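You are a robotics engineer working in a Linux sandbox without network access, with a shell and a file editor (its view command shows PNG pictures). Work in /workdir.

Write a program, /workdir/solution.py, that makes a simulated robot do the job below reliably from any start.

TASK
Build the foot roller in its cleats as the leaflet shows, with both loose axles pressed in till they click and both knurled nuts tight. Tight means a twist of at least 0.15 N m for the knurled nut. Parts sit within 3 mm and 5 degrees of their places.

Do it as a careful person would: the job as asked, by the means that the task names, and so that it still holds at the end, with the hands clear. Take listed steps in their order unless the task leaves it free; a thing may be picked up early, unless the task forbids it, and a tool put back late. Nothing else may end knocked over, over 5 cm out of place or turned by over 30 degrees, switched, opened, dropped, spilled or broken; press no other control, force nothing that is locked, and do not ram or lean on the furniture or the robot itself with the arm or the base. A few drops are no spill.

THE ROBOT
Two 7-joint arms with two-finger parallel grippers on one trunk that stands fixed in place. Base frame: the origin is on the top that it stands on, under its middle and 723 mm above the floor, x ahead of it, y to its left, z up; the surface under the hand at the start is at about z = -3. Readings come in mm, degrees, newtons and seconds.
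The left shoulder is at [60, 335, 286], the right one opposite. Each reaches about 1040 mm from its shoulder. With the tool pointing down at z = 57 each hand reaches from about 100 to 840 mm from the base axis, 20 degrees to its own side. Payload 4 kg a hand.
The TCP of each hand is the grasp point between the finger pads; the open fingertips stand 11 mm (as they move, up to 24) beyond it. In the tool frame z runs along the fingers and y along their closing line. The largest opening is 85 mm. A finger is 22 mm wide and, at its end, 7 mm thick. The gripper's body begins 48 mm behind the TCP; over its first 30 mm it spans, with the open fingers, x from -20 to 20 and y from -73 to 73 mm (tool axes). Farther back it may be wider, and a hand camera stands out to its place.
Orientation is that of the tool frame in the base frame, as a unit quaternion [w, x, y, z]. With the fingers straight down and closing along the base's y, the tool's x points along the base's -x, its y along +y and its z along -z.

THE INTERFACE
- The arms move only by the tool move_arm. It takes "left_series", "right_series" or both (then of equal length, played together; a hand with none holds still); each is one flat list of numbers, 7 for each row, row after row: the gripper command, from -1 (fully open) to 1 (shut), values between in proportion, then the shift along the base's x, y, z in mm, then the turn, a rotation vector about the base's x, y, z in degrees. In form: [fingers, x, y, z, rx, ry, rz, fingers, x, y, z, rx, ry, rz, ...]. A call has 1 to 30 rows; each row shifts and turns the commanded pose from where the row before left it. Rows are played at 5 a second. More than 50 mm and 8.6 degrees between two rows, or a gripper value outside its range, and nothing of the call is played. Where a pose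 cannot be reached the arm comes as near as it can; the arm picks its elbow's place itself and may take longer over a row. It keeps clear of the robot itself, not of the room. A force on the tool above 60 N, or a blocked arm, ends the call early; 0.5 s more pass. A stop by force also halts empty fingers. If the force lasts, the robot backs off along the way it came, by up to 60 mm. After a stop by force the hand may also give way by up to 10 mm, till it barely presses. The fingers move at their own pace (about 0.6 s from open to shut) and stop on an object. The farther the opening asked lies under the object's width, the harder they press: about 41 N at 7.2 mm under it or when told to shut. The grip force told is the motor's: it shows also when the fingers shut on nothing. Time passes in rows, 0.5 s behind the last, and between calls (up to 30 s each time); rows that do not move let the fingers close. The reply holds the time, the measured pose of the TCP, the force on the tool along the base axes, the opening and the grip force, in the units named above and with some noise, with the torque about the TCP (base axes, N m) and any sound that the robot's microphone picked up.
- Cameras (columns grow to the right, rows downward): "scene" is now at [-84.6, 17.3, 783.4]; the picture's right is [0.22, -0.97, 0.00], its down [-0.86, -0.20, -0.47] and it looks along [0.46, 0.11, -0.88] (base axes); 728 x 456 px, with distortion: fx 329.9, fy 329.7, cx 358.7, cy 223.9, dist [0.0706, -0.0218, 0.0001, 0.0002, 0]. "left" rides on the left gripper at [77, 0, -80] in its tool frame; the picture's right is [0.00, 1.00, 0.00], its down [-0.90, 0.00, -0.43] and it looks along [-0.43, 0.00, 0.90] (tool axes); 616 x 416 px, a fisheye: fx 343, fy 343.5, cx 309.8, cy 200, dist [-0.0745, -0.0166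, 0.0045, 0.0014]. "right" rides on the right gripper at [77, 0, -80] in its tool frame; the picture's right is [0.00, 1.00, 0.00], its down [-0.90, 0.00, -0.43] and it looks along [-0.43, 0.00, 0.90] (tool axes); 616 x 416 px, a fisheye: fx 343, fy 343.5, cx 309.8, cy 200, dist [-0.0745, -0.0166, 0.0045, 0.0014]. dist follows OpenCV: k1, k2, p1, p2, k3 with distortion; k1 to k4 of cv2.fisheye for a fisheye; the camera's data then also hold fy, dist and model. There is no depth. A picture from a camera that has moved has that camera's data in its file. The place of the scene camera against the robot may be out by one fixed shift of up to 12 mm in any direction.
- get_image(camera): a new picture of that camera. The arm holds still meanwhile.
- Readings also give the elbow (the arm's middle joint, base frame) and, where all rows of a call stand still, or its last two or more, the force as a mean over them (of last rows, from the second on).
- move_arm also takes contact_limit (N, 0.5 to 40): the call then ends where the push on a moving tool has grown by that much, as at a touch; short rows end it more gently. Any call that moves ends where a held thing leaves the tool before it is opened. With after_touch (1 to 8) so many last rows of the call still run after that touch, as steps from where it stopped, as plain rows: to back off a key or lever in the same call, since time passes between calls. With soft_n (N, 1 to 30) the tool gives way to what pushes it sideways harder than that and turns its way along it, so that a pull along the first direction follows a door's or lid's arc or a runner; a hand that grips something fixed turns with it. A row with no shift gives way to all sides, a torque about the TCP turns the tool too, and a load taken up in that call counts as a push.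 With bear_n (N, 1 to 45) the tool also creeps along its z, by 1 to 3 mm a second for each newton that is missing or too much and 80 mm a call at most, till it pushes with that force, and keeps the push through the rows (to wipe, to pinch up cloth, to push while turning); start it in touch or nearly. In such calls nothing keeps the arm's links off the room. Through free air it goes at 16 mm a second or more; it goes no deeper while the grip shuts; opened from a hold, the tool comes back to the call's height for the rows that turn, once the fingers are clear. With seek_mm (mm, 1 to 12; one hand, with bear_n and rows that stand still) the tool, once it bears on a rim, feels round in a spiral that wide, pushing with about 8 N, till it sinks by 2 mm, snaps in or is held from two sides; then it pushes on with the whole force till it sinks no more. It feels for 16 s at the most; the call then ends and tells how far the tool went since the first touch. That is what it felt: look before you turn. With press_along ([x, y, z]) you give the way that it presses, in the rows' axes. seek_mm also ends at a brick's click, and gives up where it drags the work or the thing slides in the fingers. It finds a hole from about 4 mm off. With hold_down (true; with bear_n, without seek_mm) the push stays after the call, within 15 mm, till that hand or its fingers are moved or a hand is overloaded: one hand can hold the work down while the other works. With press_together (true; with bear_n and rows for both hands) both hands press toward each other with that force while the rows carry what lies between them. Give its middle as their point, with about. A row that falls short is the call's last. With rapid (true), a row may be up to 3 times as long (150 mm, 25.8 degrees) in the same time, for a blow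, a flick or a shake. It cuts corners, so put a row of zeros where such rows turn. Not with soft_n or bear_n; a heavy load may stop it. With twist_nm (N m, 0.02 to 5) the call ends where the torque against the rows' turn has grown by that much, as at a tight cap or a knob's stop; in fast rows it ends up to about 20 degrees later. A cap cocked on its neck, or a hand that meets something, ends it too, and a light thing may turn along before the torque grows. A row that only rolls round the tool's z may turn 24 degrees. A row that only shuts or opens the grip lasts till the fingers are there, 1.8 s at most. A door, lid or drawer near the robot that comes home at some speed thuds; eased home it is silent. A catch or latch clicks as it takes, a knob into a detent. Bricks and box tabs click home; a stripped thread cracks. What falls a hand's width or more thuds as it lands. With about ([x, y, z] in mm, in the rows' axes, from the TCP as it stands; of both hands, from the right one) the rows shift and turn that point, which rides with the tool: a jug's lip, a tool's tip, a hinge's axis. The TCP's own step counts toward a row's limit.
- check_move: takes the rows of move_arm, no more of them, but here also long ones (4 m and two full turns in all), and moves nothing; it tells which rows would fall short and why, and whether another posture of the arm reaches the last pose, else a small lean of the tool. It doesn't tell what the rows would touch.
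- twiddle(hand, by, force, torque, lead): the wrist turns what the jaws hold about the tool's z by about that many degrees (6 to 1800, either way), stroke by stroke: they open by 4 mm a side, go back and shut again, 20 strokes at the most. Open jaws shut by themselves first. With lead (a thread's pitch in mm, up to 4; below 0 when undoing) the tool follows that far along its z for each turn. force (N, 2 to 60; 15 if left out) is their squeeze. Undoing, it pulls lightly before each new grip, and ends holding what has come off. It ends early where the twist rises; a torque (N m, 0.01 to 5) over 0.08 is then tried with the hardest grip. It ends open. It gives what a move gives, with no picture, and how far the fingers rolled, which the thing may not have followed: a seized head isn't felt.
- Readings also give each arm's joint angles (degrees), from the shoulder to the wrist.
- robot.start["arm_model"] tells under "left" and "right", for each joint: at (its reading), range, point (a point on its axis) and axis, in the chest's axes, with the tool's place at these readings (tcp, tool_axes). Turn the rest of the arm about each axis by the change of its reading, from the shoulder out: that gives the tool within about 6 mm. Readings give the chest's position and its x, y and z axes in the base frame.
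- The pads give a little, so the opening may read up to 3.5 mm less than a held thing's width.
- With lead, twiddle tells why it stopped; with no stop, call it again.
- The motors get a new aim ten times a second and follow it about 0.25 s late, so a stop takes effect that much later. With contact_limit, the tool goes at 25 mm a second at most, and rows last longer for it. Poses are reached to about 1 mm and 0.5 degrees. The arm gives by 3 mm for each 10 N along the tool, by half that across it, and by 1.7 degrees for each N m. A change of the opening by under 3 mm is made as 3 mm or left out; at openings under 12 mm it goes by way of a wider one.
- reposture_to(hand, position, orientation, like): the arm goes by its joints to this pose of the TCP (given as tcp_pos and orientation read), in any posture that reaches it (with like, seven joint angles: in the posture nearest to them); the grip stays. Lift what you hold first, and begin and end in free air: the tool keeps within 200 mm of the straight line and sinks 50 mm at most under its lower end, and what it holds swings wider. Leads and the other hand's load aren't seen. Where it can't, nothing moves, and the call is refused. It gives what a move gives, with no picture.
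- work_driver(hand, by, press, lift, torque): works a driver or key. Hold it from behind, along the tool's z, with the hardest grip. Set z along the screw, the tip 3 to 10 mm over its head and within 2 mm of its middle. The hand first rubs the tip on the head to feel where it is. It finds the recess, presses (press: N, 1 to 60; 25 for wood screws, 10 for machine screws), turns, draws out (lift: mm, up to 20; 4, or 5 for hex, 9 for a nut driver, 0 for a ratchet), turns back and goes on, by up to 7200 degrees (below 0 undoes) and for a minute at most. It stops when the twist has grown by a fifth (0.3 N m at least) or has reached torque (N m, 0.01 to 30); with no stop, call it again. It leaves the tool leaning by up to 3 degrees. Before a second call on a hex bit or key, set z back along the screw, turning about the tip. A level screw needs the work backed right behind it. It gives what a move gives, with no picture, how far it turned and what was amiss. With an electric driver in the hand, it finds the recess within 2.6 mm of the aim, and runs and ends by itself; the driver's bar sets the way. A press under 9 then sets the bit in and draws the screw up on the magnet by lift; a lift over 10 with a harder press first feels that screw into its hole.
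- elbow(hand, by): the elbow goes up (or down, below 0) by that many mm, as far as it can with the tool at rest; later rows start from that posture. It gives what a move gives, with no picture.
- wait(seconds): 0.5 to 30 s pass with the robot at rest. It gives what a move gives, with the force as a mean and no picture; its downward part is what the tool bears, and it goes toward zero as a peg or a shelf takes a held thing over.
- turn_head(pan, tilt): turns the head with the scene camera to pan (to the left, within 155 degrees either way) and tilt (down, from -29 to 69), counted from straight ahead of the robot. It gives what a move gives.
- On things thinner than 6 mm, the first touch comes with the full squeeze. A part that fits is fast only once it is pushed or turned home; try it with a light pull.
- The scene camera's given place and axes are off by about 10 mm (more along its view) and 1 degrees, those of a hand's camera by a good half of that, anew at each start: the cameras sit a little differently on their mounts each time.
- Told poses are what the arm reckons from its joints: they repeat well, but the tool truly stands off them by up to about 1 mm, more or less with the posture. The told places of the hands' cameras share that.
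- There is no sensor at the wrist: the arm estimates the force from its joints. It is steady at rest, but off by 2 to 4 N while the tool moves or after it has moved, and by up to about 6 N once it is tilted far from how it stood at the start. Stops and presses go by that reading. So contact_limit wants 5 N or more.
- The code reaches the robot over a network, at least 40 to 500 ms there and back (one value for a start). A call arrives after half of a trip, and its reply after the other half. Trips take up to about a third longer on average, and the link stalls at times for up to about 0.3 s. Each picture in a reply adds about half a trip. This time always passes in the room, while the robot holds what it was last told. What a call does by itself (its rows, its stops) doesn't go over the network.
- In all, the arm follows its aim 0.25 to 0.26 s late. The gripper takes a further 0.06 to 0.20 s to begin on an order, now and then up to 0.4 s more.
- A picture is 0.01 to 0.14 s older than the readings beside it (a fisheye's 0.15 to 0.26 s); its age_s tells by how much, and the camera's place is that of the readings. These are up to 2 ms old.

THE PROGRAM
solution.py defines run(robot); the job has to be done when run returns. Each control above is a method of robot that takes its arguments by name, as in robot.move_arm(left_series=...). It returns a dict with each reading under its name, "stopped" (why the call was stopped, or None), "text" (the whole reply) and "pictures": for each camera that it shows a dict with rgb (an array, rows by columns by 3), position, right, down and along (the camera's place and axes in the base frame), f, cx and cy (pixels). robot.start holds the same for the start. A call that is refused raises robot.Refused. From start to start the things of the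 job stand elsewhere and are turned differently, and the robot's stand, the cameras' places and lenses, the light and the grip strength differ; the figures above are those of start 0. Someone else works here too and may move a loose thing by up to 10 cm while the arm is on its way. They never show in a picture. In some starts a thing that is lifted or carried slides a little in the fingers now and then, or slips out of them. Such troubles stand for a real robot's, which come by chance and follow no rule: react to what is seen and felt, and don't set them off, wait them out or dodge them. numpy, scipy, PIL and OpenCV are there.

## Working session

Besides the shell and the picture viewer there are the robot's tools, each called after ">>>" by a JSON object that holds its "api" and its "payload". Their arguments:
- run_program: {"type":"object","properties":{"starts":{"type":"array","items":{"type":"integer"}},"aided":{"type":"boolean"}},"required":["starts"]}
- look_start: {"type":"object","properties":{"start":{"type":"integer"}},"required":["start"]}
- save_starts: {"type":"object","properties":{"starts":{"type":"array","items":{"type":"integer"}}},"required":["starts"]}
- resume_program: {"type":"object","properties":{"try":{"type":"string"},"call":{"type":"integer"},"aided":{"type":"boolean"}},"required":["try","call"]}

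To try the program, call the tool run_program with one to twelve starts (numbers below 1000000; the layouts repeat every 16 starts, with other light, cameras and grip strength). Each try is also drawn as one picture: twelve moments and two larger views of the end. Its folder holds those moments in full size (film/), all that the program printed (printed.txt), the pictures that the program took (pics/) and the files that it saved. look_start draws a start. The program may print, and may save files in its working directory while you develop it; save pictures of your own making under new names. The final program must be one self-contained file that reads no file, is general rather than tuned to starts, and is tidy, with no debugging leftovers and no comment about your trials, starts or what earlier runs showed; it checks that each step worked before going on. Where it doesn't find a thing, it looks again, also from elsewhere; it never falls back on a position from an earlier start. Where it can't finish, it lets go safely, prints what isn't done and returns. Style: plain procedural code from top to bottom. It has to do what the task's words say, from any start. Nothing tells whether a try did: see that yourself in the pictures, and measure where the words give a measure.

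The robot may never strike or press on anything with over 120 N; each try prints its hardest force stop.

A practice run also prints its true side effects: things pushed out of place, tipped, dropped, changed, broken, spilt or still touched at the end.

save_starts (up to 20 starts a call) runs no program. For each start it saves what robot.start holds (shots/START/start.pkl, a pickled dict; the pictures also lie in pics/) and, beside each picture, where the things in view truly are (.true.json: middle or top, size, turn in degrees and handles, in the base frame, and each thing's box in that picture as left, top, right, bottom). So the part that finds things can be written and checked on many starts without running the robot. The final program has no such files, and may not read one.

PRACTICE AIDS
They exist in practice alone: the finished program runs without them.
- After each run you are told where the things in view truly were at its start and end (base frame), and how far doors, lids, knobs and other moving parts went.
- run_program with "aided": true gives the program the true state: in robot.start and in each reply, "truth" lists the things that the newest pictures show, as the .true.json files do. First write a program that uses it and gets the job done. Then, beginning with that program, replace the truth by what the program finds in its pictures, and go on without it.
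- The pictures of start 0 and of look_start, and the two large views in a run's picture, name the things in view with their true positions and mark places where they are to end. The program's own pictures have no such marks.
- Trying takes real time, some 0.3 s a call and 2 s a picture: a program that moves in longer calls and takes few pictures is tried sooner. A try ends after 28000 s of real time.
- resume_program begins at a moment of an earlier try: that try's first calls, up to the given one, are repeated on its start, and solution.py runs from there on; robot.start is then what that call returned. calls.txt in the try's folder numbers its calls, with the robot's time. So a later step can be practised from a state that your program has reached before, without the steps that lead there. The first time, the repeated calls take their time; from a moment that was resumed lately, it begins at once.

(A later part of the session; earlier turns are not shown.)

```bash
cd /workdir && cat src/70_build.py
```

```text
# ------------------------------------------------------------------ fitting a part

def in_place(step):
    """The step's part, in its place."""
    height = step.level + (SIZES[step.kind][-1] + SIZES["cheek"][2]) / 2
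    part = make_part(step.kind, from_frame(job.base, np.array([step.place, 0, height]) * job.scale))
    part.axes = job.base.axes
    return part


def seat(hand, step, offset):
    """The tool's pose when the step's part, held at this offset, is in its place as this arm has it.

    The fingers close across the row of axles. For a nut the wrist is wound back, and the
    pose's "stroke" tells how far it has room to roll from there.
    """
    top = job.top[hand]
    middle = from_frame(top, np.array([step.place, 0, step.level + SIZES[step.kind][-1] / 2]) * job.scale)
    yaws = [heading(top.axes[:, 0]) + 180]
    if step.kind == "nut":
        tried = heading(middle - shoulder(hand)) + 180 + np.linspace(STROKE, -STROKE, 25) / 2
        free = [reaches(hand, Record(centre=middle + offset[2] * UP, axes=tool_axes(yaw))) for yaw in tried]
        yaws = tried[largest_patch(np.array(free))] if any(free) else yaws
    axes = tool_axes(yaws[0])
    return Record(centre=middle - axes @ offset, axes=axes, stroke=yaws[0] - yaws[-1])


def lead_in(step):
    """How far above its place the step's part is when it first can meet the work."""
    return (HOLE_DEPTH if step.kind == "axle" else STUD_HEIGHT - step.level) * job.scale


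def above(step, home):
    """The pose from which the step's part is lowered onto the work."""
    return shifted(home, (lead_in(step) + 16) * UP)


def lift_off(hand, step, home):
    """Draws the held part straight up off the work, and holds it above the pose home."""
    go(hand, at_height(job.aim[hand], above(step, home).centre[2]))
    go(hand, above(step, home))


def hands_for(step):
    """The hands that can fit the step's part."""
    hands = []
    for hand in SIDE:
        home = seat(hand, step, top_offset(make_part(step.kind, job.base.centre)))
        poses = [shifted(home, up * UP) for up in (max(lead_in(step) - 90, 0), lead_in(step) + 30)]
        if all(reaches(hand, pose) for pose in poses) and (step.kind != "nut" or home.stroke > 130):
            hands.append(hand)
    return hands


def clicked():
    return "snap" in job.heard or "click" in job.heard


def press_axle(hand, step, home):
    """Presses the axle into its hole till it clicks. If it does not, the hand feels round for the hole."""
    job.heard = ""
    for reach in (0, 5, 10):
        lower(hand, shifted(home, 2 * UP), 3)
        full(hand, home)  # DEV
        if reach:
            seek(hand, 45, reach)
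            full(hand, home)  # DEV
        if not clicked():
            press(hand, 45, 10)
            full(hand, home)  # DEV
        if clicked():
            return
        lift_off(hand, step, home)
    raise Trouble("the axle did not click in")


def slide_on(hand, step, home):
    """Slides a roller or the cheek down the axles, to its place or till the palm is near their ends.

    A part that lands on an axle's end has shifted in the fingers, and is offered again a little aside.
    """
    axle_top = SIZES["axle"][1] - HOLE_DEPTH if step.kind == "fluted" else STUD_HEIGHT
    lowest = max(job.top[hand].centre[2] + axle_top * job.scale - PALM + 5, home.centre[2] - 5)
    threaded = home.centre[2] + (axle_top - step.level) * job.scale - 6
    for aside in ((0, 0), (3, 0), (-3, 0), (6, 0), (-6, 0), (0, 3), (0, -3), (9, 0), (-9, 0)):
        goal = shifted(home, home.axes[:, :2] @ aside)
        if any(aside):
            lift_off(hand, step, goal)
        lower(hand, at_height(goal, lowest))
        full(hand, home)  # DEV
        if tool(hand).centre[2] < threaded:
            return
    raise Trouble(f"the {step.kind} does not go down")


def roll(hand, angle, sink=0.0, **options):
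    """Rolls the hand clockwise while it sinks by so much. Returns how far it got."""
    start, count = job.aim[hand], int(abs(angle) / 24.01) + 1
    way = np.array([0, 0, -sink, 0, 0, -angle])
    if play(hand, [way / count] * count, **options):
        job.aim[hand] = tool(hand)
        rolled = heading(start.axes[:, 0]) - heading(tool(hand).axes[:, 0])
        return angle / 2 + wrap(rolled - angle / 2)
    job.aim[hand] = turned(shifted(start, way[:3]), -angle)
    return angle


def twist(hand):
    return job.now[hand + "_torque"][2]


def tighten(hand, opening):
    """Twists the nut by small steps with the hardest grip, then opens. Returns the twist that it bore."""
    set_fingers(hand, 0)
    before = twist(hand)
    for _ in range(10):
        roll(hand, 0.8)
        say("      twist", twist(hand) - before)  # DEV
        if twist(hand) - before > 3 * TIGHT:
            break
    loaded = twist(hand)
    set_fingers(hand, opening)
    say("      borne", loaded - twist(hand))  # DEV
    return loaded - twist(hand)


def screw_nut(hand, step, home):
    """Runs the nut down its stud, stroke by stroke with a grip of about 40 N, and tightens it.

    A nut that binds within its first turns is cocked: that stroke is undone. It runs stiffly
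    before it is home, so at first twice the twist is asked for. A nut that may have taken to its
    thread is never lifted again, since the work would come with it.
    """
    height = min(lower(hand, home, 2), lead_in(step))
    full(hand, home)  # DEV
    knurls, squeeze = width(hand), np.clip(290 / job.now[hand + "_finger_force"], 3.5, 9)
    lead = home.stroke / 360 * THREAD_PITCH
    advance, enough = 0.0, 2 * TIGHT
    for stroke in range(int(20 / lead)):
        angle = roll(hand, home.stroke, lead + (0.3 if stroke else 1.3), twist_nm=0.55)
        say("   stroke", angle, advance, "real", round(time.time() - _DEV.t)); full(hand, home)  # DEV
        binds = angle != home.stroke
        if binds and advance < 2:
            roll(hand, -angle)
            continue
        advance += angle / 360 * THREAD_PITCH
        if binds or advance > height + 0.7:
            if tighten(hand, knurls + 11) > enough:
                return
            enough = max(enough - 0.06, TIGHT)
        else:
            set_fingers(hand, knurls + 11)
        roll(hand, -angle)
        move(hand, shifted(home, max(height - advance, 0) * UP))
        if set_fingers(hand, knurls - squeeze) < knurls - 2.5 and job.now[hand + "_finger_force"] < 4:
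            job.held[hand] = None
            raise Trouble("the nut has fallen off its stud")
    set_fingers(hand, knurls + 11)
    job.faults.append("a nut is not tight")


def tick_off(step):
    job.fixed.append(in_place(step))
    job.steps.remove(step)


def do_step(step):
    hand = fetch(step.kind, hands_for(step))
    home = seat(hand, step, job.held[hand].centre)
    travel(hand, above(step, home))
    checkpoint("over")  # DEV
    fit = {"axle": press_axle, "nut": screw_nut}.get(step.kind, slide_on)
    if step.kind == "nut" and _DEV.conf.get("no_screw"): fit = lambda *a: (lower(hand, home, 2), full(hand, home))  # DEV
    fit = mischief(fit)  # DEV
    clear = job.top[hand].centre[2] + STUD_HEIGHT + 55
    try:
        fit(hand, step, home)
    except Trouble:
        if holds(hand):
            lift_off(hand, step, home)
        else:
            let_go(hand, clear)
        raise
    tick_off(step)
    let_go(hand, clear)


# ------------------------------------------------------------------ after a mishap


def put_back(hand):
    if holds(hand):
        set_down(job.held[hand].source)
    job.held[hand] = None


def is_there(part):
    """Whether a look from the side, with nothing else in line, shows this part on the work."""
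    poses = []
    for far, pitch in ((220, 25), (220, 10), (290, 25), (290, 10)):
        for yaw in job.mat.yaw + np.array([90, -90, 70, -70, 110, -110]):
            sight = about_z(yaw) @ about_y(27)[:, 0]
            if clear_of(job.parts + job.sockets, part.centre + np.outer(range(-far, 400, 10), sight), 15).all():
                poses.append(camera_pose(part.centre - far * sight, yaw, pitch))
    for hand in sorted(SIDE, key=job.parked.get):
        _DEV.tag = "side " + part.kind  # DEV
        view = look_from(hand, poses)
        if view is not None:
            probes = part.centre + 6 * UP + np.outer([-0.65, 0.65], part.half[-2] * view.axes[:, 0])
            say("   side", part.kind, sample(view.warmth, project(view, probes)), project(view, probes).ravel())  # DEV
            return (sample(view.warmth, project(view, probes)) > 0.2).all()
    return False


def look_on_work():
    """Finds out whether a missing part has fallen into its place.

    A roller or the cheek is then done with; an axle or a nut is taken from there again.
    """
    kind = job.steps[0].kind
    steps = [step for step in job.steps if step.kind == kind]
    if count_of(kind, job.parts) < len(steps):
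        step = next((step for step in steps[:2] if is_there(in_place(step))), None)
        if step is not None and kind in ONE_WAY_UP:
            job.parts.append(make_part(kind, in_place(step).centre + LOOSE_HEIGHT[kind] * UP))
        elif step is not None:
            tick_off(step)


def recover(attempt):
    """After a mishap: puts back what is still held, and looks for all loose parts again."""
    for hand in SIDE:
        put_back(hand)
    survey((0, 50, -50)[attempt % 3])
    look_on_work()


def leaflet_steps():
    """What goes where, in the leaflet's order; levels count from the base cheek's top."""
    inner, outer = ROW[[2, 1]], ROW[[3, 0]]
    stack = 4 * SIZES["fluted"][1]
    plan = [("axle", place, -HOLE_DEPTH) for place in inner]
    plan += [("fluted", place, layer * stack / 4) for layer in range(4) for place in inner]
    plan += [("grooved", place, layer * stack / 3) for layer in range(3) for place in outer]
    plan += [("cheek", 0, stack)] + [("nut", place, stack + SIZES["cheek"][2]) for place in outer]
    return [Record(kind=kind, place=place, level=level) for kind, place, level in plan]


def build():
    """Works through the steps. After a mishap it looks round again and takes the step anew."""
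    while job.steps:
        checkpoint("step")  # DEV
        job.failed = []
        for attempt in range(ATTEMPTS):
            try:
                if attempt:
                    recover(attempt - 1)
                do_step(job.steps[0])
                break
            except (Trouble, job.robot.Refused) as trouble:
                print(f"Mishap: {trouble}")
                say("TROUBLE", trouble)  # DEV
                checkpoint("trouble")  # DEV
                if attempt == ATTEMPTS - 1 or not job.steps:
                    return


def withdraw():
    """Puts back what is still held, and takes both hands away from the work."""
    for hand in sorted(SIDE, key=job.parked.get):
        for action in (put_back, park):
            try:
                action(hand)
            except (Trouble, job.robot.Refused) as trouble:
                print(f"Mishap: {trouble}")


def run(robot):
    vars(job).clear()
    robot = Counted(robot)  # DEV
    job.robot, job.now = robot, robot.start
    job.aim = {hand: tool(hand) for hand in SIDE}
    job.opening = dict.fromkeys(SIDE, FULL_OPENING)
    job.held, job.parked = dict.fromkeys(SIDE), dict.fromkeys(SIDE, False)
    job.mount, job.top, job.parts, job.sockets, job.faults = {}, {}, [], [], []
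    job.steps, job.heard, job.red_limit = leaflet_steps(), "", 0.04
    if resumed(): return build(), withdraw(), say("DONE", len(job.steps), "left")  # DEV
    try:
        learn_workplace()
    except (Trouble, robot.Refused) as trouble:
        print(f"Nothing is built: {trouble}")
        return
    build()
    withdraw()
    say("DONE", len(job.steps), "left, real", round(time.time() - _DEV.t))  # DEV
    if job.steps:
        job.faults.append("still to be fitted: " + ", ".join(step.kind for step in job.steps))
    print("Not done: " + "; ".join(job.faults) if job.faults else "The foot roller is built.")
```

```bash
cd /workdir && cat dev/tw.py; grep -n "stroke\|twist\|borne" runs/021_start10/printed.txt | head -150 | cut -c1-200
```

```text
import re,sys,numpy as np
exec(open('/workdir/dev/lab.py').read())
def trace(run):
    T={}
    for l in open(f'/workdir/runs/{run}/trace.txt'):
        m=re.match(r'(\d+) (\S+) real \d+ (\w+) (\{.*?\}) (left|right) (\[.*?\]) (\[.*?\]) (\[.*?\]) (\S+) (\[.*?\]) (.*)',l)
        if m: T[int(m[1])]=Record(t=float(m[2]),name=m[3],opt=m[4],hand=m[5],p=np.array(eval(m[6])),F=np.array(eval(m[7])),T=np.array(eval(m[8])),w=float(m[9]),q=np.array(eval(m[10])),stop=m[11])
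    return T
def series(run,last=5):
    T=trace(run); L=open(f'/workdir/runs/{run}/log.txt').read().split('TROUBLE the nut does not')[0].split('\n'); out=[]
    for i,l in enumerate(L):
        if 'borne' in l:
            c=int(re.search(r' c(\d+)',l)[1]); k=1
            while 'twist' in L[i-k]: k+=1
            R=[T[j] for j in range(c-k-1,c+1)]; y=[heading(arm_pose(r.hand,r.q).axes[:,0]) for r in R]
            out.append(f"{run[4:]} c{c} j3={R[0].q[2]:.0f} T "+' '.join(f'{100*r.T[2]:.0f}' for r in R)+' | yaw '+' '.join(f'{wrap(y[0]-a):.1f}' for a in y[1::3]+y[-2:])+f' | w {R[1].w} {R[-2].w}')
    print('\n'.join(out[-last:]))
if __name__=='__main__':
    for a in sys.argv[1:]: series(*[(a.split(':')[0]),int(a.split(':')[1])])
```

```bash
cd /workdir && ls runs/021_start10 | head -30; ls runs/021_start10 | wc -l; tail -40 runs/021_start10/printed.txt | cut -c1-400
```

```text
c101.pkl
c110.pkl
c116.pkl
c126.pkl
c129.pkl
c137.pkl
c140.pkl
c153.pkl
c156.pkl
c164.pkl
c167.pkl
c176.pkl
c179.pkl
c187.pkl
c236.pkl
c239.pkl
c267.pkl
c270.pkl
c294.pkl
c297.pkl
c307.pkl
c310.pkl
c318.pkl
c321.pkl
c329.pkl
c332.pkl
c340.pkl
c343.pkl
c350.pkl
c404.pkl
154
Mishap: the left arm was stopped (stopped (left hand): the held thing left the tool; the commanded pose is now the measured one)
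Mishap: the grooved is not where it was
Mishap: the right arm was stopped (stopped (right hand): the held thing left the tool; the commanded pose is now the measured one)
Mishap: the left arm was stopped (stopped (left hand): the held thing left the tool; the commanded pose is now the measured one)
Not done: a nut is not tight
```

```bash
cd /workdir && python3 dev/tw.py 021_start10:20; python3 dev/tw.py 021_start12:30;  python3 dev/tw.py 021_start18:30
```

```text
start10 c559 j3=36 T -33 -29 -20 1 2 -3 -7 11 4 2 8 -19 -12 | yaw -0.0 2.2 4.3 6.8 7.6 7.8 | w 27.2 27.2
start10 c575 j3=-44 T -23 -18 -7 17 -5 8 -5 0 6 -1 3 3 -11 | yaw -0.3 1.8 4.2 6.4 7.2 7.8 | w 27.2 27.2
start10 c591 j3=-65 T -16 -18 8 9 1 1 9 11 -1 -11 -14 -19 -22 | yaw -0.3 1.8 4.1 6.5 7.4 7.9 | w 27.2 27.2
start10 c607 j3=-59 T -31 -22 -14 -8 -8 -9 9 19 -2 11 7 -2 -21 | yaw -0.2 1.7 4.2 6.3 7.0 7.6 | w 26.8 26.8
start10 c623 j3=-51 T -28 -37 -12 7 19 9 -11 -19 -2 14 10 -2 -21 | yaw -0.1 2.0 4.5 6.7 7.5 8.0 | w 27.2 27.2
start10 c639 j3=-51 T -35 -36 -11 -7 -1 -5 13 -4 0 5 3 -1 -15 | yaw -0.4 1.6 4.0 6.6 7.3 7.3 | w 27.2 27.2
start10 c655 j3=-25 T -26 -23 13 15 3 12 8 -2 -16 7 2 15 4 | yaw -0.5 1.7 4.0 6.3 7.1 7.5 | w 27.2 27.2
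start10 c671 j3=-25 T -19 -21 -3 0 9 15 17 10 3 -14 -6 -1 -18 | yaw -0.4 1.3 3.8 6.2 7.0 7.5 | w 27.2 27.2
start10 c687 j3=-45 T -8 -29 -20 -3 6 15 -2 2 -11 -13 -6 6 -15 | yaw -0.4 1.4 4.0 6.3 7.0 7.5 | w 27.2 27.2
start10 c703 j3=-18 T -18 -17 4 6 18 34 15 1 -4 -1 -8 6 -2 | yaw -0.4 1.6 3.9 6.1 7.2 7.6 | w 27.2 27.2
start10 c719 j3=-46 T -14 -7 3 4 4 5 4 -5 3 7 -6 -3 -17 | yaw -0.0 1.9 4.5 6.9 7.6 7.6 | w 27.2 27.2
start10 c735 j3=-19 T -33 -23 -6 -3 -14 -6 -2 3 -7 -5 12 4 0 | yaw -0.0 1.9 4.3 6.6 7.4 7.9 | w 27.2 27.2
start10 c751 j3=-39 T -23 -27 -7 -14 -15 -14 -3 -5 11 3 10 11 -4 | yaw -0.4 1.9 4.2 6.7 7.5 7.5 | w 27.2 27.2
start10 c917 j3=-97 T -10 -8 -15 -20 -24 -22 -15 -15 -16 -11 -14 -3 5 | yaw -0.0 2.4 4.6 7.2 8.1 8.0 | w 27.2 27.2
start10 c933 j3=-97 T -2 -3 -5 -5 -2 -13 -7 -4 -3 6 0 6 4 | yaw 0.2 2.1 4.6 6.7 7.7 7.8 | w 26.5 26.5
start10 c948 j3=-32 T -34 -24 -4 4 -1 3 -1 1 -2 30 71 -24 | yaw 0.0 2.0 4.5 5.7 5.7 7.1 | w 27.2 27.2
start12 c475 j3=-86 T -11 0 24 12 16 -1 10 21 8 12 16 14 0 | yaw -0.1 1.9 4.3 6.7 7.6 7.6 | w 25.9 25.9
start12 c491 j3=85 T 8 3 12 13 16 18 10 8 7 16 27 15 3 | yaw 0.0 2.3 4.5 6.9 7.7 7.9 | w 25.9 25.9
start12 c507 j3=72 T -10 -12 16 19 13 23 13 -4 12 27 26 16 4 | yaw -0.4 2.1 4.3 6.7 7.4 7.4 | w 25.3 25.3
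start12 c523 j3=62 T -12 -8 6 21 19 16 11 21 28 26 14 18 7 | yaw -0.1 2.2 4.6 6.7 7.5 8.0 | w 25.3 25.3
start12 c539 j3=71 T -3 10 10 19 19 16 25 19 21 17 18 22 11 | yaw -0.0 2.0 4.6 6.9 7.7 7.8 | w 25.9 25.9
start12 c555 j3=58 T -11 2 19 7 11 16 26 20 3 5 12 18 6 | yaw -0.3 1.9 4.1 6.7 7.5 7.5 | w 25.6 25.6
start12 c571 j3=65 T -21 -7 4 6 14 12 16 14 26 17 -2 23 10 | yaw -0.1 2.0 4.2 6.6 7.5 7.5 | w 25.9 25.9
start12 c587 j3=55 T -12 -5 6 20 18 11 7 -1 4 4 14 9 8 | yaw -0.0 2.1 4.8 7.0 7.7 8.2 | w 25.3 25.3
start12 c603 j3=57 T 0 11 25 16 17 1 -4 11 14 15 1 4 -5 | yaw 0.1 2.1 4.7 6.9 7.7 8.2 | w 25.9 25.9
start12 c619 j3=54 T 0 0 2 20 7 3 23 38 9 16 17 14 -3 | yaw 0.1 2.1 4.4 6.5 7.4 8.0 | w 25.3 25.3
start12 c635 j3=52 T -17 -7 10 12 11 10 25 15 11 3 1 19 8 | yaw -0.1 1.9 4.3 6.7 7.6 7.6 | w 25.3 25.3
start12 c651 j3=49 T -5 2 7 7 10 21 24 18 18 14 2 5 -7 | yaw -0.0 2.1 4.5 6.6 7.5 7.5 | w 25.9 25.9
start12 c667 j3=32 T 4 11 20 12 19 20 13 16 23 23 11 20 -3 | yaw -0.2 2.1 4.6 6.8 7.5 7.6 | w 25.6 25.6
start12 c683 j3=30 T -12 -8 5 3 16 -2 5 13 8 11 11 20 -2 | yaw 0.0 2.2 4.7 6.7 7.6 8.1 | w 25.9 25.9
start12 c745 j3=65 T -19 -6 9 10 7 7 1 10 -2 6 11 47 5 | yaw -0.1 1.8 4.2 6.5 6.9 7.3 | w 25.9 25.9
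start12 c761 j3=-78 T -8 -3 4 18 -2 8 9 16 16 17 12 17 5 | yaw 0.2 2.2 4.6 7.1 7.8 7.8 | w 25.9 25.6
start12 c777 j3=-63 T -7 -5 8 10 12 24 27 9 17 9 14 20 11 | yaw -0.3 1.8 3.9 6.2 7.0 7.5 | w 25.9 25.9
start12 c793 j3=-51 T -12 -8 2 13 17 14 6 7 18 23 31 34 28 | yaw -0.4 1.7 3.9 6.2 7.0 7.6 | w 25.9 25.9
start12 c809 j3=-38 T -1 -2 24 27 31 31 24 16 21 13 13 18 -1 | yaw -0.4 1.8 4.2 6.4 7.2 7.7 | w 25.9 25.9
start12 c825 j3=-36 T -4 2 12 10 14 19 11 16 25 15 20 15 8 | yaw -0.1 1.9 4.4 6.5 7.5 7.7 | w 25.6 25.6
start12 c841 j3=-21 T -10 -4 6 7 3 26 31 27 34 35 37 9 -2 | yaw -0.0 1.8 4.3 6.6 7.5 7.5 | w 25.9 25.9
start12 c857 j3=-19 T -4 6 22 20 27 25 14 20 15 19 11 8 -6 | yaw -0.1 1.9 4.3 6.8 7.7 7.6 | w 25.9 25.9
start12 c873 j3=-23 T -20 -11 3 0 9 4 6 14 14 20 15 11 0 | yaw 0.1 2.1 4.3 6.6 7.5 8.1 | w 25.6 25.6
start12 c885 j3=-12 T 18 18 28 35 33 39 80 110 24 | yaw -0.1 1.8 2.7 2.7 4.7 | w 25.6 25.6
start18 c556 j3=-15 T -8 1 5 11 15 20 19 22 25 20 21 22 10 | yaw -0.1 2.2 4.4 6.6 7.6 7.5 | w 27.7 27.7
start18 c572 j3=91 T 7 7 20 24 28 29 30 23 21 24 30 25 19 | yaw 0.0 2.1 4.5 6.7 7.6 7.5 | w 27.7 27.7
start18 c588 j3=83 T 1 1 18 23 24 25 23 32 36 28 29 32 15 | yaw 0.1 2.0 4.4 6.7 7.6 7.8 | w 27.7 27.7
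start18 c604 j3=72 T -1 -1 18 17 22 18 21 27 31 30 31 38 27 | yaw -0.4 1.9 4.2 6.5 7.4 7.4 | w 27.3 27.3
start18 c617 j3=60 T -14 -13 11 13 11 11 15 53 88 2 | yaw -0.3 1.7 3.4 3.5 5.1 | w 27.7 27.7
start18 c682 j3=3 T -2 6 25 25 24 16 14 22 27 27 15 24 10 | yaw -0.4 1.7 4.4 6.6 7.4 7.4 | w 27.3 27.3
start18 c698 j3=95 T 2 5 20 17 12 12 22 22 24 28 18 22 9 | yaw -0.3 2.2 4.5 6.7 7.5 7.5 | w 27.7 27.7
start18 c714 j3=88 T 4 6 15 27 36 31 35 29 26 26 23 23 5 | yaw -0.1 1.9 4.0 6.5 7.3 7.8 | w 27.7 27.7
start18 c730 j3=86 T -3 -6 14 26 34 32 24 26 29 24 30 21 14 | yaw -0.4 2.0 4.2 6.4 7.3 7.8 | w 27.7 27.7
start18 c746 j3=81 T 6 2 23 26 14 15 20 15 15 13 16 17 6 | yaw -0.3 2.0 4.3 6.6 7.5 7.5 | w 27.7 27.7
start18 c762 j3=75 T -2 2 24 26 21 28 27 31 30 29 17 14 4 | yaw -0.4 1.8 4.2 6.6 7.5 7.6 | w 27.7 27.7
start18 c778 j3=73 T 12 6 17 22 18 22 20 20 11 18 20 26 19 | yaw 0.1 2.3 4.5 6.9 7.8 7.9 | w 27.7 27.7
start18 c794 j3=74 T -4 4 15 21 24 29 30 24 27 17 24 25 13 | yaw -0.1 2.0 4.1 6.7 7.8 7.8 | w 27.7 27.7
start18 c810 j3=71 T 12 10 18 26 26 25 30 30 23 19 14 15 3 | yaw -0.1 2.1 4.6 6.9 7.9 7.9 | w 27.7 27.7
start18 c826 j3=63 T -3 -1 19 22 19 21 18 23 25 31 32 27 16 | yaw -0.5 1.6 4.1 6.6 7.3 7.4 | w 27.7 27.7
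start18 c842 j3=56 T 6 13 21 28 26 24 20 27 23 24 23 20 7 | yaw 0.1 1.9 4.7 6.7 7.6 8.0 | w 27.7 27.7
start18 c858 j3=52 T 7 5 21 16 17 17 7 10 28 29 27 25 11 | yaw -0.4 2.0 4.4 6.8 7.4 7.9 | w 27.7 27.7
```

```bash
cd /workdir && grep -n -A1 "stroke" runs/021_start10/log.txt | head -70 | cut -c1-330
```

```text
155:[1004 c512 v84]    stroke 288.0 0.0 real 1213
156-[1004 c512 v84]    at [0.1  0.14 6.84] F [1.1, -0.5, 4.1] T [-0.25, 0.08, 0.02] w 26.5 g 71.7 j7 -101.0
157:[1017 c517 v84]    stroke 288.0 1.0 real 1288
158-[1017 c517 v84]    at [-0.4  -0.06  5.44] F [-1.2, 0.5, 1.6] T [-0.2, -0.19, -0.07] w 27.2 g 41.5 j7 -103.7
159:[1029 c522 v84]    stroke 288.0 2.0 real 1365
160-[1029 c522 v84]    at [0.3  0.74 4.44] F [0.8, 0.3, 0.7] T [0.03, -0.01, -0.06] w 26.8 g 34.1 j7 -103.9
161:[1042 c527 v84]    stroke 288.0 3.0 real 1436
162-[1042 c527 v84]    at [ 0.   -0.46  3.74] F [0.6, 0.7, 0.7] T [-0.28, 0.05, 0.05] w 27.2 g 41.5 j7 -105.6
163:[1055 c532 v84]    stroke 288.0 4.0 real 1505
164-[1055 c532 v84]    at [0.   0.14 2.74] F [0.5, 1.2, 1.5] T [-0.2, 0.05, -0.14] w 27.2 g 41.4 j7 -103.2
165:[1068 c537 v84]    stroke 288.0 5.0 real 1570
166-[1068 c537 v84]    at [-0.1   0.24  1.64] F [0.9, 0.1, 0.8] T [-0.16, 0.01, -0.34] w 26.5 g 34.9 j7 -104.1
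167:[1082 c542 v84]    stroke 288.0 6.0 real 1638
168-[1082 c542 v84]    at [-0.2  -0.46  1.24] F [-1.3, 0.7, 0.8] T [-0.01, -0.26, -0.19] w 27.2 g 41.5 j7 -103.0
--
170:[1093 c547 v84]    stroke 184.7 7.0 real 1689
171-[1093 c547 v84]    at [0.3  0.54 0.64] F [-0.1, 0.0, 2.3] T [-0.17, 0.13, -0.33] w 27.2 g 42.3 j7 -22.2
--
184:[1112 c563 v84]    stroke 37.27 7.64 real 1812
185-[1112 c563 v84]    at [-0.6   0.44 -0.36] F [1.0, 2.5, 1.0] T [-0.22, -0.13, -0.23] w 27.2 g 42.2 j7 83.2
--
198:[1128 c579 v84]    stroke 8.94 7.77 real 1932
199-[1128 c579 v84]    at [-0.1  -0.26 -0.46] F [-0.7, 2.7, 1.7] T [-0.09, 0.0, -0.16] w 27.2 g 43.6 j7 100.7
--
212:[1144 c595 v84]    stroke 10.2 7.8 real 2057
213-[1144 c595 v84]    at [-0.4  -0.66 -0.36] F [0.2, 1.3, 1.3] T [-0.12, -0.05, -0.31] w 27.2 g 36.7 j7 102.0
--
226:[1160 c611 v84]    stroke 14.44 7.84 real 2185
227-[1160 c611 v84]    at [-0.1   0.04 -0.06] F [-0.8, 2.8, 1.4] T [-0.3, -0.07, -0.28] w 27.2 g 42.0 j7 102.4
--
240:[1176 c627 v84]    stroke 7.45 7.89 real 2308
241-[1176 c627 v84]    at [-0.1  -0.46 -0.16] F [-0.9, 2.6, 1.4] T [-0.26, -0.11, -0.35] w 27.2 g 39.9 j7 109.6
--
254:[1192 c643 v84]    stroke 38.1 7.91 real 2454
255-[1192 c643 v84]    at [-0.1   0.14 -0.26] F [-0.2, 2.4, 0.0] T [-0.17, -0.05, -0.26] w 27.2 g 42.0 j7 93.1
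--
268:[1209 c659 v84]    stroke 38.33 8.05 real 2578
269-[1209 c659 v84]    at [-0.5  -0.56 -0.46] F [0.0, 1.1, 1.2] T [-0.16, -0.16, -0.19] w 27.2 g 35.8 j7 93.1
--
282:[1225 c675 v84]    stroke 10.55 8.18 real 2708
283-[1225 c675 v84]    at [-0.3  -0.16 -0.46] F [-1.6, 2.9, 1.6] T [-0.26, -0.27, -0.08] w 27.2 g 40.2 j7 109.5
--
296:[1241 c691 v84]    stroke 40.36 8.22 real 2839
297-[1241 c691 v84]    at [-0.4  -0.56 -0.46] F [-1.4, 0.7, 1.6] T [-0.15, -0.24, -0.18] w 27.2 g 36.6 j7 94.5
--
310:[1257 c707 v84]    stroke 6.3 8.36 real 2954
311-[1257 c707 v84]    at [-0.3  -0.36  0.04] F [-1.4, 2.4, 2.6] T [-0.31, 0.08, -0.14] w 27.2 g 39.3 j7 113.3
--
324:[1273 c723 v84]    stroke 37.96 8.38 real 3079
325-[1273 c723 v84]    at [ 0.1  -0.46 -0.16] F [0.7, 0.9, 1.2] T [-0.27, -0.15, -0.33] w 27.2 g 41.0 j7 96.3
--
338:[1289 c739 v84]    stroke 12.49 8.51 real 3199
339-[1289 c739 v84]    at [ 0.3  -0.06 -0.06] F [0.2, 2.4, 1.8] T [0.2, -0.03, -0.23] w 27.2 g 37.4 j7 111.5
--
374:[1584 c880 v103]    stroke 288.0 0.0 real 3802
375-[1584 c880 v103]    at [-0.26  0.51  4.17] F [-0.9, -0.3, 2.6] T [0.39, -0.06, -0.16] w 27.2 g 71.8 j7 82.2
376:[1596 c885 v103]    stroke 288.0 1.0 real 3899
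377-[1596 c885 v103]    at [0.34 0.01 2.67] F [-1.4, -0.4, -1.3] T [0.08, -0.08, -0.13] w 27.2 g 27.2 j7 81.8
378:[1608 c890 v103]    stroke 288.0 2.0 real 3987
379-[1608 c890 v103]    at [ 0.34 -0.49  1.97] F [0.6, -1.1, -2.3] T [0.24, 0.29, -0.13] w 27.2 g 34.6 j7 82.1
380:[1620 c895 v103]    stroke 288.0 3.0 real 4085
381-[1620 c895 v103]    at [0.74 0.11 0.77] F [-0.1, -0.2, -1.1] T [0.19, 0.02, -0.33] w 26.8 g 33.6 j7 82.0
382:[1633 c900 v103]    stroke 288.0 4.0 real 4183
383-[1633 c900 v103]    at [ 0.64 -0.29  0.27] F [-1.5, -0.8, -1.5] T [0.12, 0.12, -0.2] w 27.2 g 27.8 j7 81.9
384:[1645 c905 v103]    stroke 288.0 5.0 real 4273
385-[1645 c905 v103]    at [0.74 0.11 0.17] F [-0.6, 0.5, 0.4] T [0.06, -0.06, -0.1] w 27.2 g 34.7 j7 81.9
--
397:[1668 c921 v103]    stroke 288.0 6.0 real 4442
398-[1668 c921 v103]    at [ 0.54  0.41 -0.43] F [-1.9, 0.6, -1.0] T [0.2, 0.07, -0.02] w 26.5 g 27.5 j7 82.1
--
```

```bash
cd /workdir && python3 dev/tw.py 021_start5:20; python3 dev/tw.py 021_start6:30;  python3 dev/tw.py 021_start13:30;  python3 dev/tw.py 021_start11:30; python3 dev/tw.py 021_start7:30; python3 dev/tw.py 021_start20:30; python3 dev/tw.py 021_start17:30
```

```text
start5 c398 j3=-98 T 34 22 27 29 23 26 34 37 25 28 22 21 6 | yaw 0.3 2.5 4.8 7.3 8.2 8.7 | w 25.5 25.8
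start5 c414 j3=-98 T 6 9 19 21 30 30 34 32 30 27 19 23 11 | yaw 0.1 2.2 4.8 7.3 7.8 8.3 | w 25.5 25.8
start5 c430 j3=-98 T 36 32 31 48 45 40 38 26 18 26 17 27 -9 | yaw 0.1 2.4 5.1 7.3 8.3 8.8 | w 25.5 25.8
start5 c446 j3=-98 T 21 16 25 9 22 32 37 40 30 30 14 23 8 | yaw 0.2 2.3 5.1 7.1 8.1 8.6 | w 25.5 25.8
start5 c462 j3=-27 T -23 -24 7 -3 2 4 28 30 33 34 45 53 19 | yaw -0.3 1.6 3.5 5.9 6.5 7.6 | w 25.5 25.5
start5 c570 j3=18 T -20 -20 14 16 14 3 12 16 20 32 22 45 -3 | yaw -0.1 1.5 3.8 6.3 6.8 7.6 | w 25.5 25.5
start5 c586 j3=69 T 30 27 36 34 36 23 23 31 23 14 28 37 10 | yaw -0.1 1.9 4.7 7.1 7.7 8.2 | w 25.5 25.5
start5 c602 j3=-45 T -4 9 28 44 60 53 51 59 75 74 78 63 3 | yaw 0.0 1.6 3.5 6.0 6.9 8.0 | w 24.7 25.1
start6 c446 j3=-54 T 2 -4 26 22 23 23 20 24 22 23 23 27 9 | yaw -0.3 1.5 3.8 6.2 7.2 7.7 | w 25.5 25.5
start6 c462 j3=-98 T 34 34 38 38 37 32 30 27 25 19 20 23 13 | yaw 0.1 2.5 4.8 7.5 8.2 8.7 | w 25.5 25.2
start6 c478 j3=79 T 13 7 40 40 36 38 37 38 39 61 60 58 17 | yaw -0.3 1.7 4.0 5.7 6.8 7.4 | w 25.5 25.5
start6 c538 j3=-88 T -9 5 21 22 21 26 24 26 28 27 29 27 9 | yaw 0.0 1.7 4.2 6.6 7.4 7.9 | w 25.5 25.5
start6 c554 j3=28 T 8 10 43 50 49 47 47 72 69 61 64 60 19 | yaw -0.2 1.4 3.3 6.0 6.8 7.5 | w 25.5 25.5
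start6 c570 j3=12 T -5 -4 25 34 31 30 35 33 32 30 28 31 12 | yaw -0.1 1.5 4.0 6.4 7.2 7.7 | w 25.5 25.5
start6 c586 j3=-84 T -2 -2 23 24 27 26 25 29 35 36 37 31 13 | yaw -0.2 1.5 3.8 6.2 6.9 7.4 | w 25.5 25.5
start6 c602 j3=-100 T 52 52 55 58 54 54 55 62 65 65 67 64 10 | yaw -0.1 2.1 4.3 6.8 7.6 8.6 | w 25.2 25.2
start13 c424 j3=45 T -21 -23 14 16 19 22 54 0 | yaw -0.2 1.5 3.6 2.2 3.6 | w 26.8 26.8
start13 c538 j3=-32 T -20 -19 -3 17 16 13 10 12 11 8 9 11 -10 | yaw -0.1 1.4 3.8 6.4 7.0 7.6 | w 27.2 27.2
start13 c554 j3=-14 T -21 -18 15 20 22 23 27 33 37 39 37 33 10 | yaw -0.2 1.4 3.7 6.2 6.9 7.4 | w 26.8 26.8
start13 c568 j3=-55 T -21 -23 15 22 24 18 23 23 45 53 5 | yaw -0.1 1.4 3.7 5.8 5.2 5.8 | w 26.8 26.8
start11 c784 j3=-95 T 30 29 39 51 31 43 42 39 37 46 40 51 -16 | yaw 0.1 2.3 4.7 7.0 8.0 8.5 | w 27.2 27.2
start11 c878 j3=62 T 19 14 26 27 58 76 77 74 78 75 72 59 16 | yaw -0.4 1.4 3.4 5.8 7.0 7.4 | w 26.8 27.2
start11 c894 j3=-1 T 9 6 19 13 11 3 4 6 9 7 12 12 0 | yaw 0.0 2.1 4.5 7.1 7.6 7.6 | w 27.2 27.2
start11 c920 j3=-32 T -6 -5 5 5 42 52 51 53 50 52 51 50 -6 | yaw 0.1 1.7 3.6 6.1 7.0 7.9 | w 26.4 26.8
start7 c571 j3=79 T -2 -7 11 10 9 5 5 5 4 5 6 25 -16 | yaw 0.1 2.0 4.7 6.8 7.3 8.3 | w 26.2 26.2
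start7 c587 j3=-55 T -15 -11 2 7 47 56 51 50 42 42 43 40 -15 | yaw -0.1 1.3 3.5 6.0 6.6 7.7 | w 26.2 26.2
start7 c733 j3=70 T -36 -24 -9 -7 -7 -4 -2 -5 -4 -10 6 31 -24 | yaw 0.0 2.0 4.3 6.4 6.9 7.8 | w 26.2 26.2
start20 c524 j3=63 T -24 -12 7 8 11 5 11 2 4 6 16 13 1 | yaw 0.0 1.9 4.3 6.6 7.5 7.9 | w 26.0 26.0
start20 c540 j3=-97 T 31 38 58 88 80 80 75 73 70 76 73 68 -3 | yaw 0.1 1.3 3.8 6.4 7.4 7.4 | w 26.0 26.0
start20 c606 j3=-100 T 33 33 58 94 105 101 115 -1 | yaw 0.3 1.2 4.9 2.7 4.9 | w 26.0 26.0
start17 c418 j3=56 T -21 -12 0 9 6 7 7 3 8 11 3 5 -11 | yaw -0.0 1.8 4.4 6.6 7.4 8.0 | w 27.5 27.5
start17 c434 j3=84 T 16 25 34 31 23 25 29 57 54 44 43 42 -16 | yaw 0.1 2.2 4.2 6.6 7.4 8.4 | w 27.5 27.5
start17 c500 j3=-94 T -17 -16 12 18 20 18 60 -3 | yaw -0.3 1.5 3.5 2.5 3.5 | w 27.5 27.5
```

```bash
cd /workdir && sed -n '544,582p' runs/021_start10/trace.txt | cut -c1-330; ls runs/021_start10 | grep -v pkl
```

```text
544 1087.8 real 1647 move_arm {} right [422.5, 45.9, 179.3] [-1.4, 1.3, 2.1] [-0.03, -0.18, -0.22] 37.6 [11.5, 58.9, -78.7, 80.4, 57.5, 85.2, 103.1] None
545 1088.6 real 1647 move_arm {} right [422.4, 46.0, 178.9] [-1.0, 2.0, 2.2] [-0.08, -0.09, -0.09] 37.6 [11.6, 58.9, -78.5, 80.4, 57.4, 85.2, 102.8] None
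546 1090.1 real 1654 move_arm {} right [422.4, 45.8, 179.0] [-1.0, 2.1, 2.7] [-0.19, -0.08, -0.11] 26.8 [11.6, 58.8, -78.6, 80.5, 57.4, 85.1, 102.8] None
547 1093.4 real 1689 move_arm {'twist_nm': 0.55} right [422.4, 46.7, 178.7] [-0.1, 0.0, 2.3] [-0.17, 0.13, -0.33] 27.2 [66.9, 38.1, 36.0, 82.7, -23.1, 66.6, -22.2] stopped in row 9 (right hand): the torque grew by the amount asked; the commanded pose is now the measured one
548 1094.5 real 1698 move_arm {} right [422.3, 46.2, 178.7] [0.1, 0.9, 2.5] [-0.19, 0.05, -0.29] 27.2 [66.9, 37.9, 36.0, 82.9, -23.1, 66.4, -22.1] None
549 1095.4 real 1705 move_arm {} right [422.3, 46.2, 178.7] [-0.7, 0.3, 2.0] [0.01, -0.05, -0.2] 27.2 [66.9, 37.9, 36.0, 83.0, -23.2, 66.4, -22.3] None
550 1096.2 real 1713 move_arm {} right [422.3, 46.4, 178.7] [-0.9, -1.0, 1.1] [0.12, -0.02, 0.01] 27.2 [67.0, 38.0, 36.3, 82.9, -23.3, 66.5, -23.3] None
551 1097.1 real 1721 move_arm {} right [422.3, 46.4, 178.7] [-0.7, -0.3, 1.0] [-0.01, -0.03, 0.02] 27.2 [67.1, 38.1, 36.5, 82.9, -23.4, 66.5, -24.0] None
552 1098.0 real 1729 move_arm {} right [422.3, 46.3, 178.7] [-0.8, -0.9, 1.2] [-0.08, -0.05, -0.03] 27.2 [67.2, 38.1, 36.6, 83.0, -23.6, 66.5, -24.7] None
553 1098.9 real 1736 move_arm {} right [422.3, 46.4, 178.7] [-1.3, -0.8, 1.4] [0.02, -0.24, -0.07] 27.2 [67.3, 38.1, 36.7, 82.9, -23.6, 66.6, -25.2] None
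554 1099.7 real 1743 move_arm {} right [422.3, 46.4, 178.7] [-0.2, 0.0, 1.9] [-0.07, 0.23, 0.11] 27.2 [67.4, 38.2, 36.9, 83.0, -23.7, 66.6, -25.9] None
555 1100.6 real 1751 move_arm {} right [422.3, 46.2, 178.6] [0.0, 0.4, 2.2] [-0.14, 0.23, 0.04] 27.2 [67.5, 38.2, 37.1, 83.0, -23.8, 66.6, -26.5] None
556 1101.5 real 1758 move_arm {} right [422.3, 46.5, 178.7] [-0.5, 0.4, 2.3] [-0.08, 0.16, 0.02] 27.2 [67.6, 38.3, 37.3, 82.9, -23.9, 66.7, -27.3] None
557 1102.3 real 1766 move_arm {} right [422.3, 46.3, 178.6] [-1.1, 1.4, 0.7] [-0.31, -0.07, 0.08] 27.2 [67.7, 38.3, 37.5, 83.0, -24.1, 66.7, -28.1] None
558 1103.2 real 1774 move_arm {} right [422.3, 46.6, 178.7] [-0.2, 0.5, 2.3] [-0.28, 0.07, -0.19] 27.2 [67.8, 38.4, 37.7, 82.8, -24.1, 66.9, -28.9] None
559 1104.5 real 1783 move_arm {} right [422.3, 46.5, 178.7] [-1.2, 1.3, 1.5] [-0.22, -0.14, -0.12] 37.3 [67.8, 38.3, 37.7, 82.9, -24.2, 66.8, -29.1] None
560 1107.8 real 1785 move_arm {} right [422.8, 46.6, 179.1] [-1.1, 2.2, -0.1] [-0.21, -0.05, -0.14] 37.3 [13.4, 53.6, -69.0, 79.9, 49.6, 79.6, 99.9] None
561 1109.0 real 1786 move_arm {} right [421.5, 45.9, 178.2] [-1.4, 2.3, 0.7] [-0.16, -0.19, -0.14] 37.3 [13.2, 54.1, -70.1, 80.4, 50.8, 80.1, 106.7] None
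562 1110.3 real 1794 move_arm {} right [421.7, 45.9, 178.0] [-1.0, 0.6, 0.9] [-0.4, -0.18, -0.08] 26.8 [13.3, 54.1, -70.1, 80.3, 50.7, 80.2, 106.8] None
563 1111.7 real 1812 move_arm {'twist_nm': 0.55} right [421.5, 46.6, 177.7] [1.0, 2.5, 1.0] [-0.22, -0.13, -0.23] 27.2 [22.0, 42.8, -44.3, 80.6, 30.5, 69.0, 83.2] stopped in row 3 (right hand): the torque grew by the amount asked; the commanded pose is now the measured one
564 1112.8 real 1821 move_arm {} right [421.4, 46.1, 177.8] [-1.6, 3.1, 1.6] [-0.17, -0.14, -0.18] 27.2 [21.7, 42.8, -44.5, 80.8, 30.6, 68.8, 83.5] None
565 1113.8 real 1829 move_arm {} right [421.5, 46.1, 177.8] [-1.6, 3.2, 1.7] [-0.06, -0.15, -0.07] 27.2 [21.8, 42.8, -44.4, 80.8, 30.5, 68.9, 83.1] None
566 1114.6 real 1836 move_arm {} right [421.6, 46.2, 177.7] [-0.4, 2.0, 2.2] [-0.11, -0.08, 0.17] 27.2 [21.9, 42.8, -44.2, 80.6, 30.3, 69.0, 82.5] None
567 1115.5 real 1844 move_arm {} right [421.6, 46.2, 177.7] [0.4, 1.8, 2.2] [-0.03, 0.2, -0.05] 27.2 [22.1, 42.7, -43.9, 80.6, 30.2, 68.9, 81.7] None
568 1116.4 real 1852 move_arm {} right [421.6, 46.2, 177.7] [-1.0, 1.1, 1.3] [-0.06, -0.02, 0.08] 27.2 [22.1, 42.7, -43.7, 80.6, 30.0, 68.8, 81.1] None
569 1117.2 real 1860 move_arm {} right [421.6, 46.2, 177.7] [-1.7, 1.5, 1.5] [-0.09, -0.07, -0.05] 27.2 [22.2, 42.6, -43.5, 80.6, 29.9, 68.8, 80.3] None
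570 1118.1 real 1868 move_arm {} right [421.6, 46.2, 177.7] [-0.6, 0.1, 1.2] [-0.08, 0.17, 0.0] 27.2 [22.3, 42.5, -43.3, 80.6, 29.7, 68.7, 79.7] None
571 1119.0 real 1875 move_arm {} right [421.6, 46.2, 177.7] [-0.6, 1.8, 1.1] [-0.39, 0.16, 0.06] 27.2 [22.4, 42.5, -43.1, 80.6, 29.6, 68.7, 79.0] None
572 1119.9 real 1882 move_arm {} right [421.6, 46.2, 177.7] [-1.0, 1.1, 1.3] [-0.15, 0.03, -0.01] 27.2 [22.5, 42.4, -43.0, 80.6, 29.4, 68.6, 78.4] None
573 1120.8 real 1890 move_arm {} right [421.6, 46.2, 177.7] [-1.5, 0.6, 1.8] [-0.18, -0.01, 0.03] 27.2 [22.6, 42.3, -42.8, 80.6, 29.3, 68.6, 77.7] None
574 1121.7 real 1898 move_arm {} right [421.6, 46.2, 177.7] [0.2, 0.7, 0.8] [-0.11, 0.1, 0.03] 27.2 [22.7, 42.3, -42.6, 80.7, 29.1, 68.5, 77.0] None
575 1123.1 real 1905 move_arm {} right [421.6, 46.2, 177.7] [0.1, 1.4, 0.7] [-0.14, 0.07, -0.11] 37.6 [22.7, 42.2, -42.4, 80.7, 29.0, 68.5, 76.6] None
576 1124.2 real 1906 move_arm {} right [421.5, 46.0, 177.9] [-0.1, 1.3, 0.9] [-0.08, 0.11, -0.17] 37.6 [13.5, 54.0, -69.5, 79.9, 50.1, 80.2, 99.5] None
577 1125.5 real 1907 move_arm {} right [422.8, 45.3, 178.0] [-0.5, 2.0, 1.2] [-0.31, -0.15, -0.04] 37.6 [13.2, 54.7, -70.7, 79.8, 51.2, 81.1, 106.8] None
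578 1127.0 real 1916 move_arm {} right [422.4, 45.7, 178.0] [-0.1, 2.6, 2.0] [-0.06, 0.11, -0.23] 26.8 [13.2, 54.6, -70.7, 79.9, 51.1, 80.9, 106.8] None
579 1128.1 real 1932 move_arm {'twist_nm': 0.55} right [422.0, 45.9, 177.6] [-0.7, 2.7, 1.7] [-0.09, 0.0, -0.16] 27.2 [14.7, 51.5, -64.6, 79.9, 46.2, 77.6, 100.7] stopped in row 2 (right hand): the torque grew by the amount asked; the commanded pose is now the measured one
580 1129.1 real 1944 move_arm {} right [422.0, 46.0, 177.6] [-1.1, 2.4, 1.7] [-0.15, -0.05, -0.18] 27.2 [14.7, 51.5, -64.7, 79.9, 46.3, 77.7, 100.9] None
581 1130.0 real 1951 move_arm {} right [422.0, 45.7, 177.7] [-1.7, 2.4, 1.6] [-0.06, -0.14, 0.08] 27.2 [14.6, 51.4, -64.6, 80.1, 46.2, 77.5, 100.5] None
582 1130.9 real 1959 move_arm {} right [422.0, 45.9, 177.6] [-1.9, 2.6, 1.1] [-0.31, -0.23, 0.09] 27.2 [14.7, 51.4, -64.3, 79.9, 46.0, 77.5, 99.8] None
calls.txt
film
film.png
log.txt
pics
printed.txt
solution.py
texts.txt
trace.txt
```

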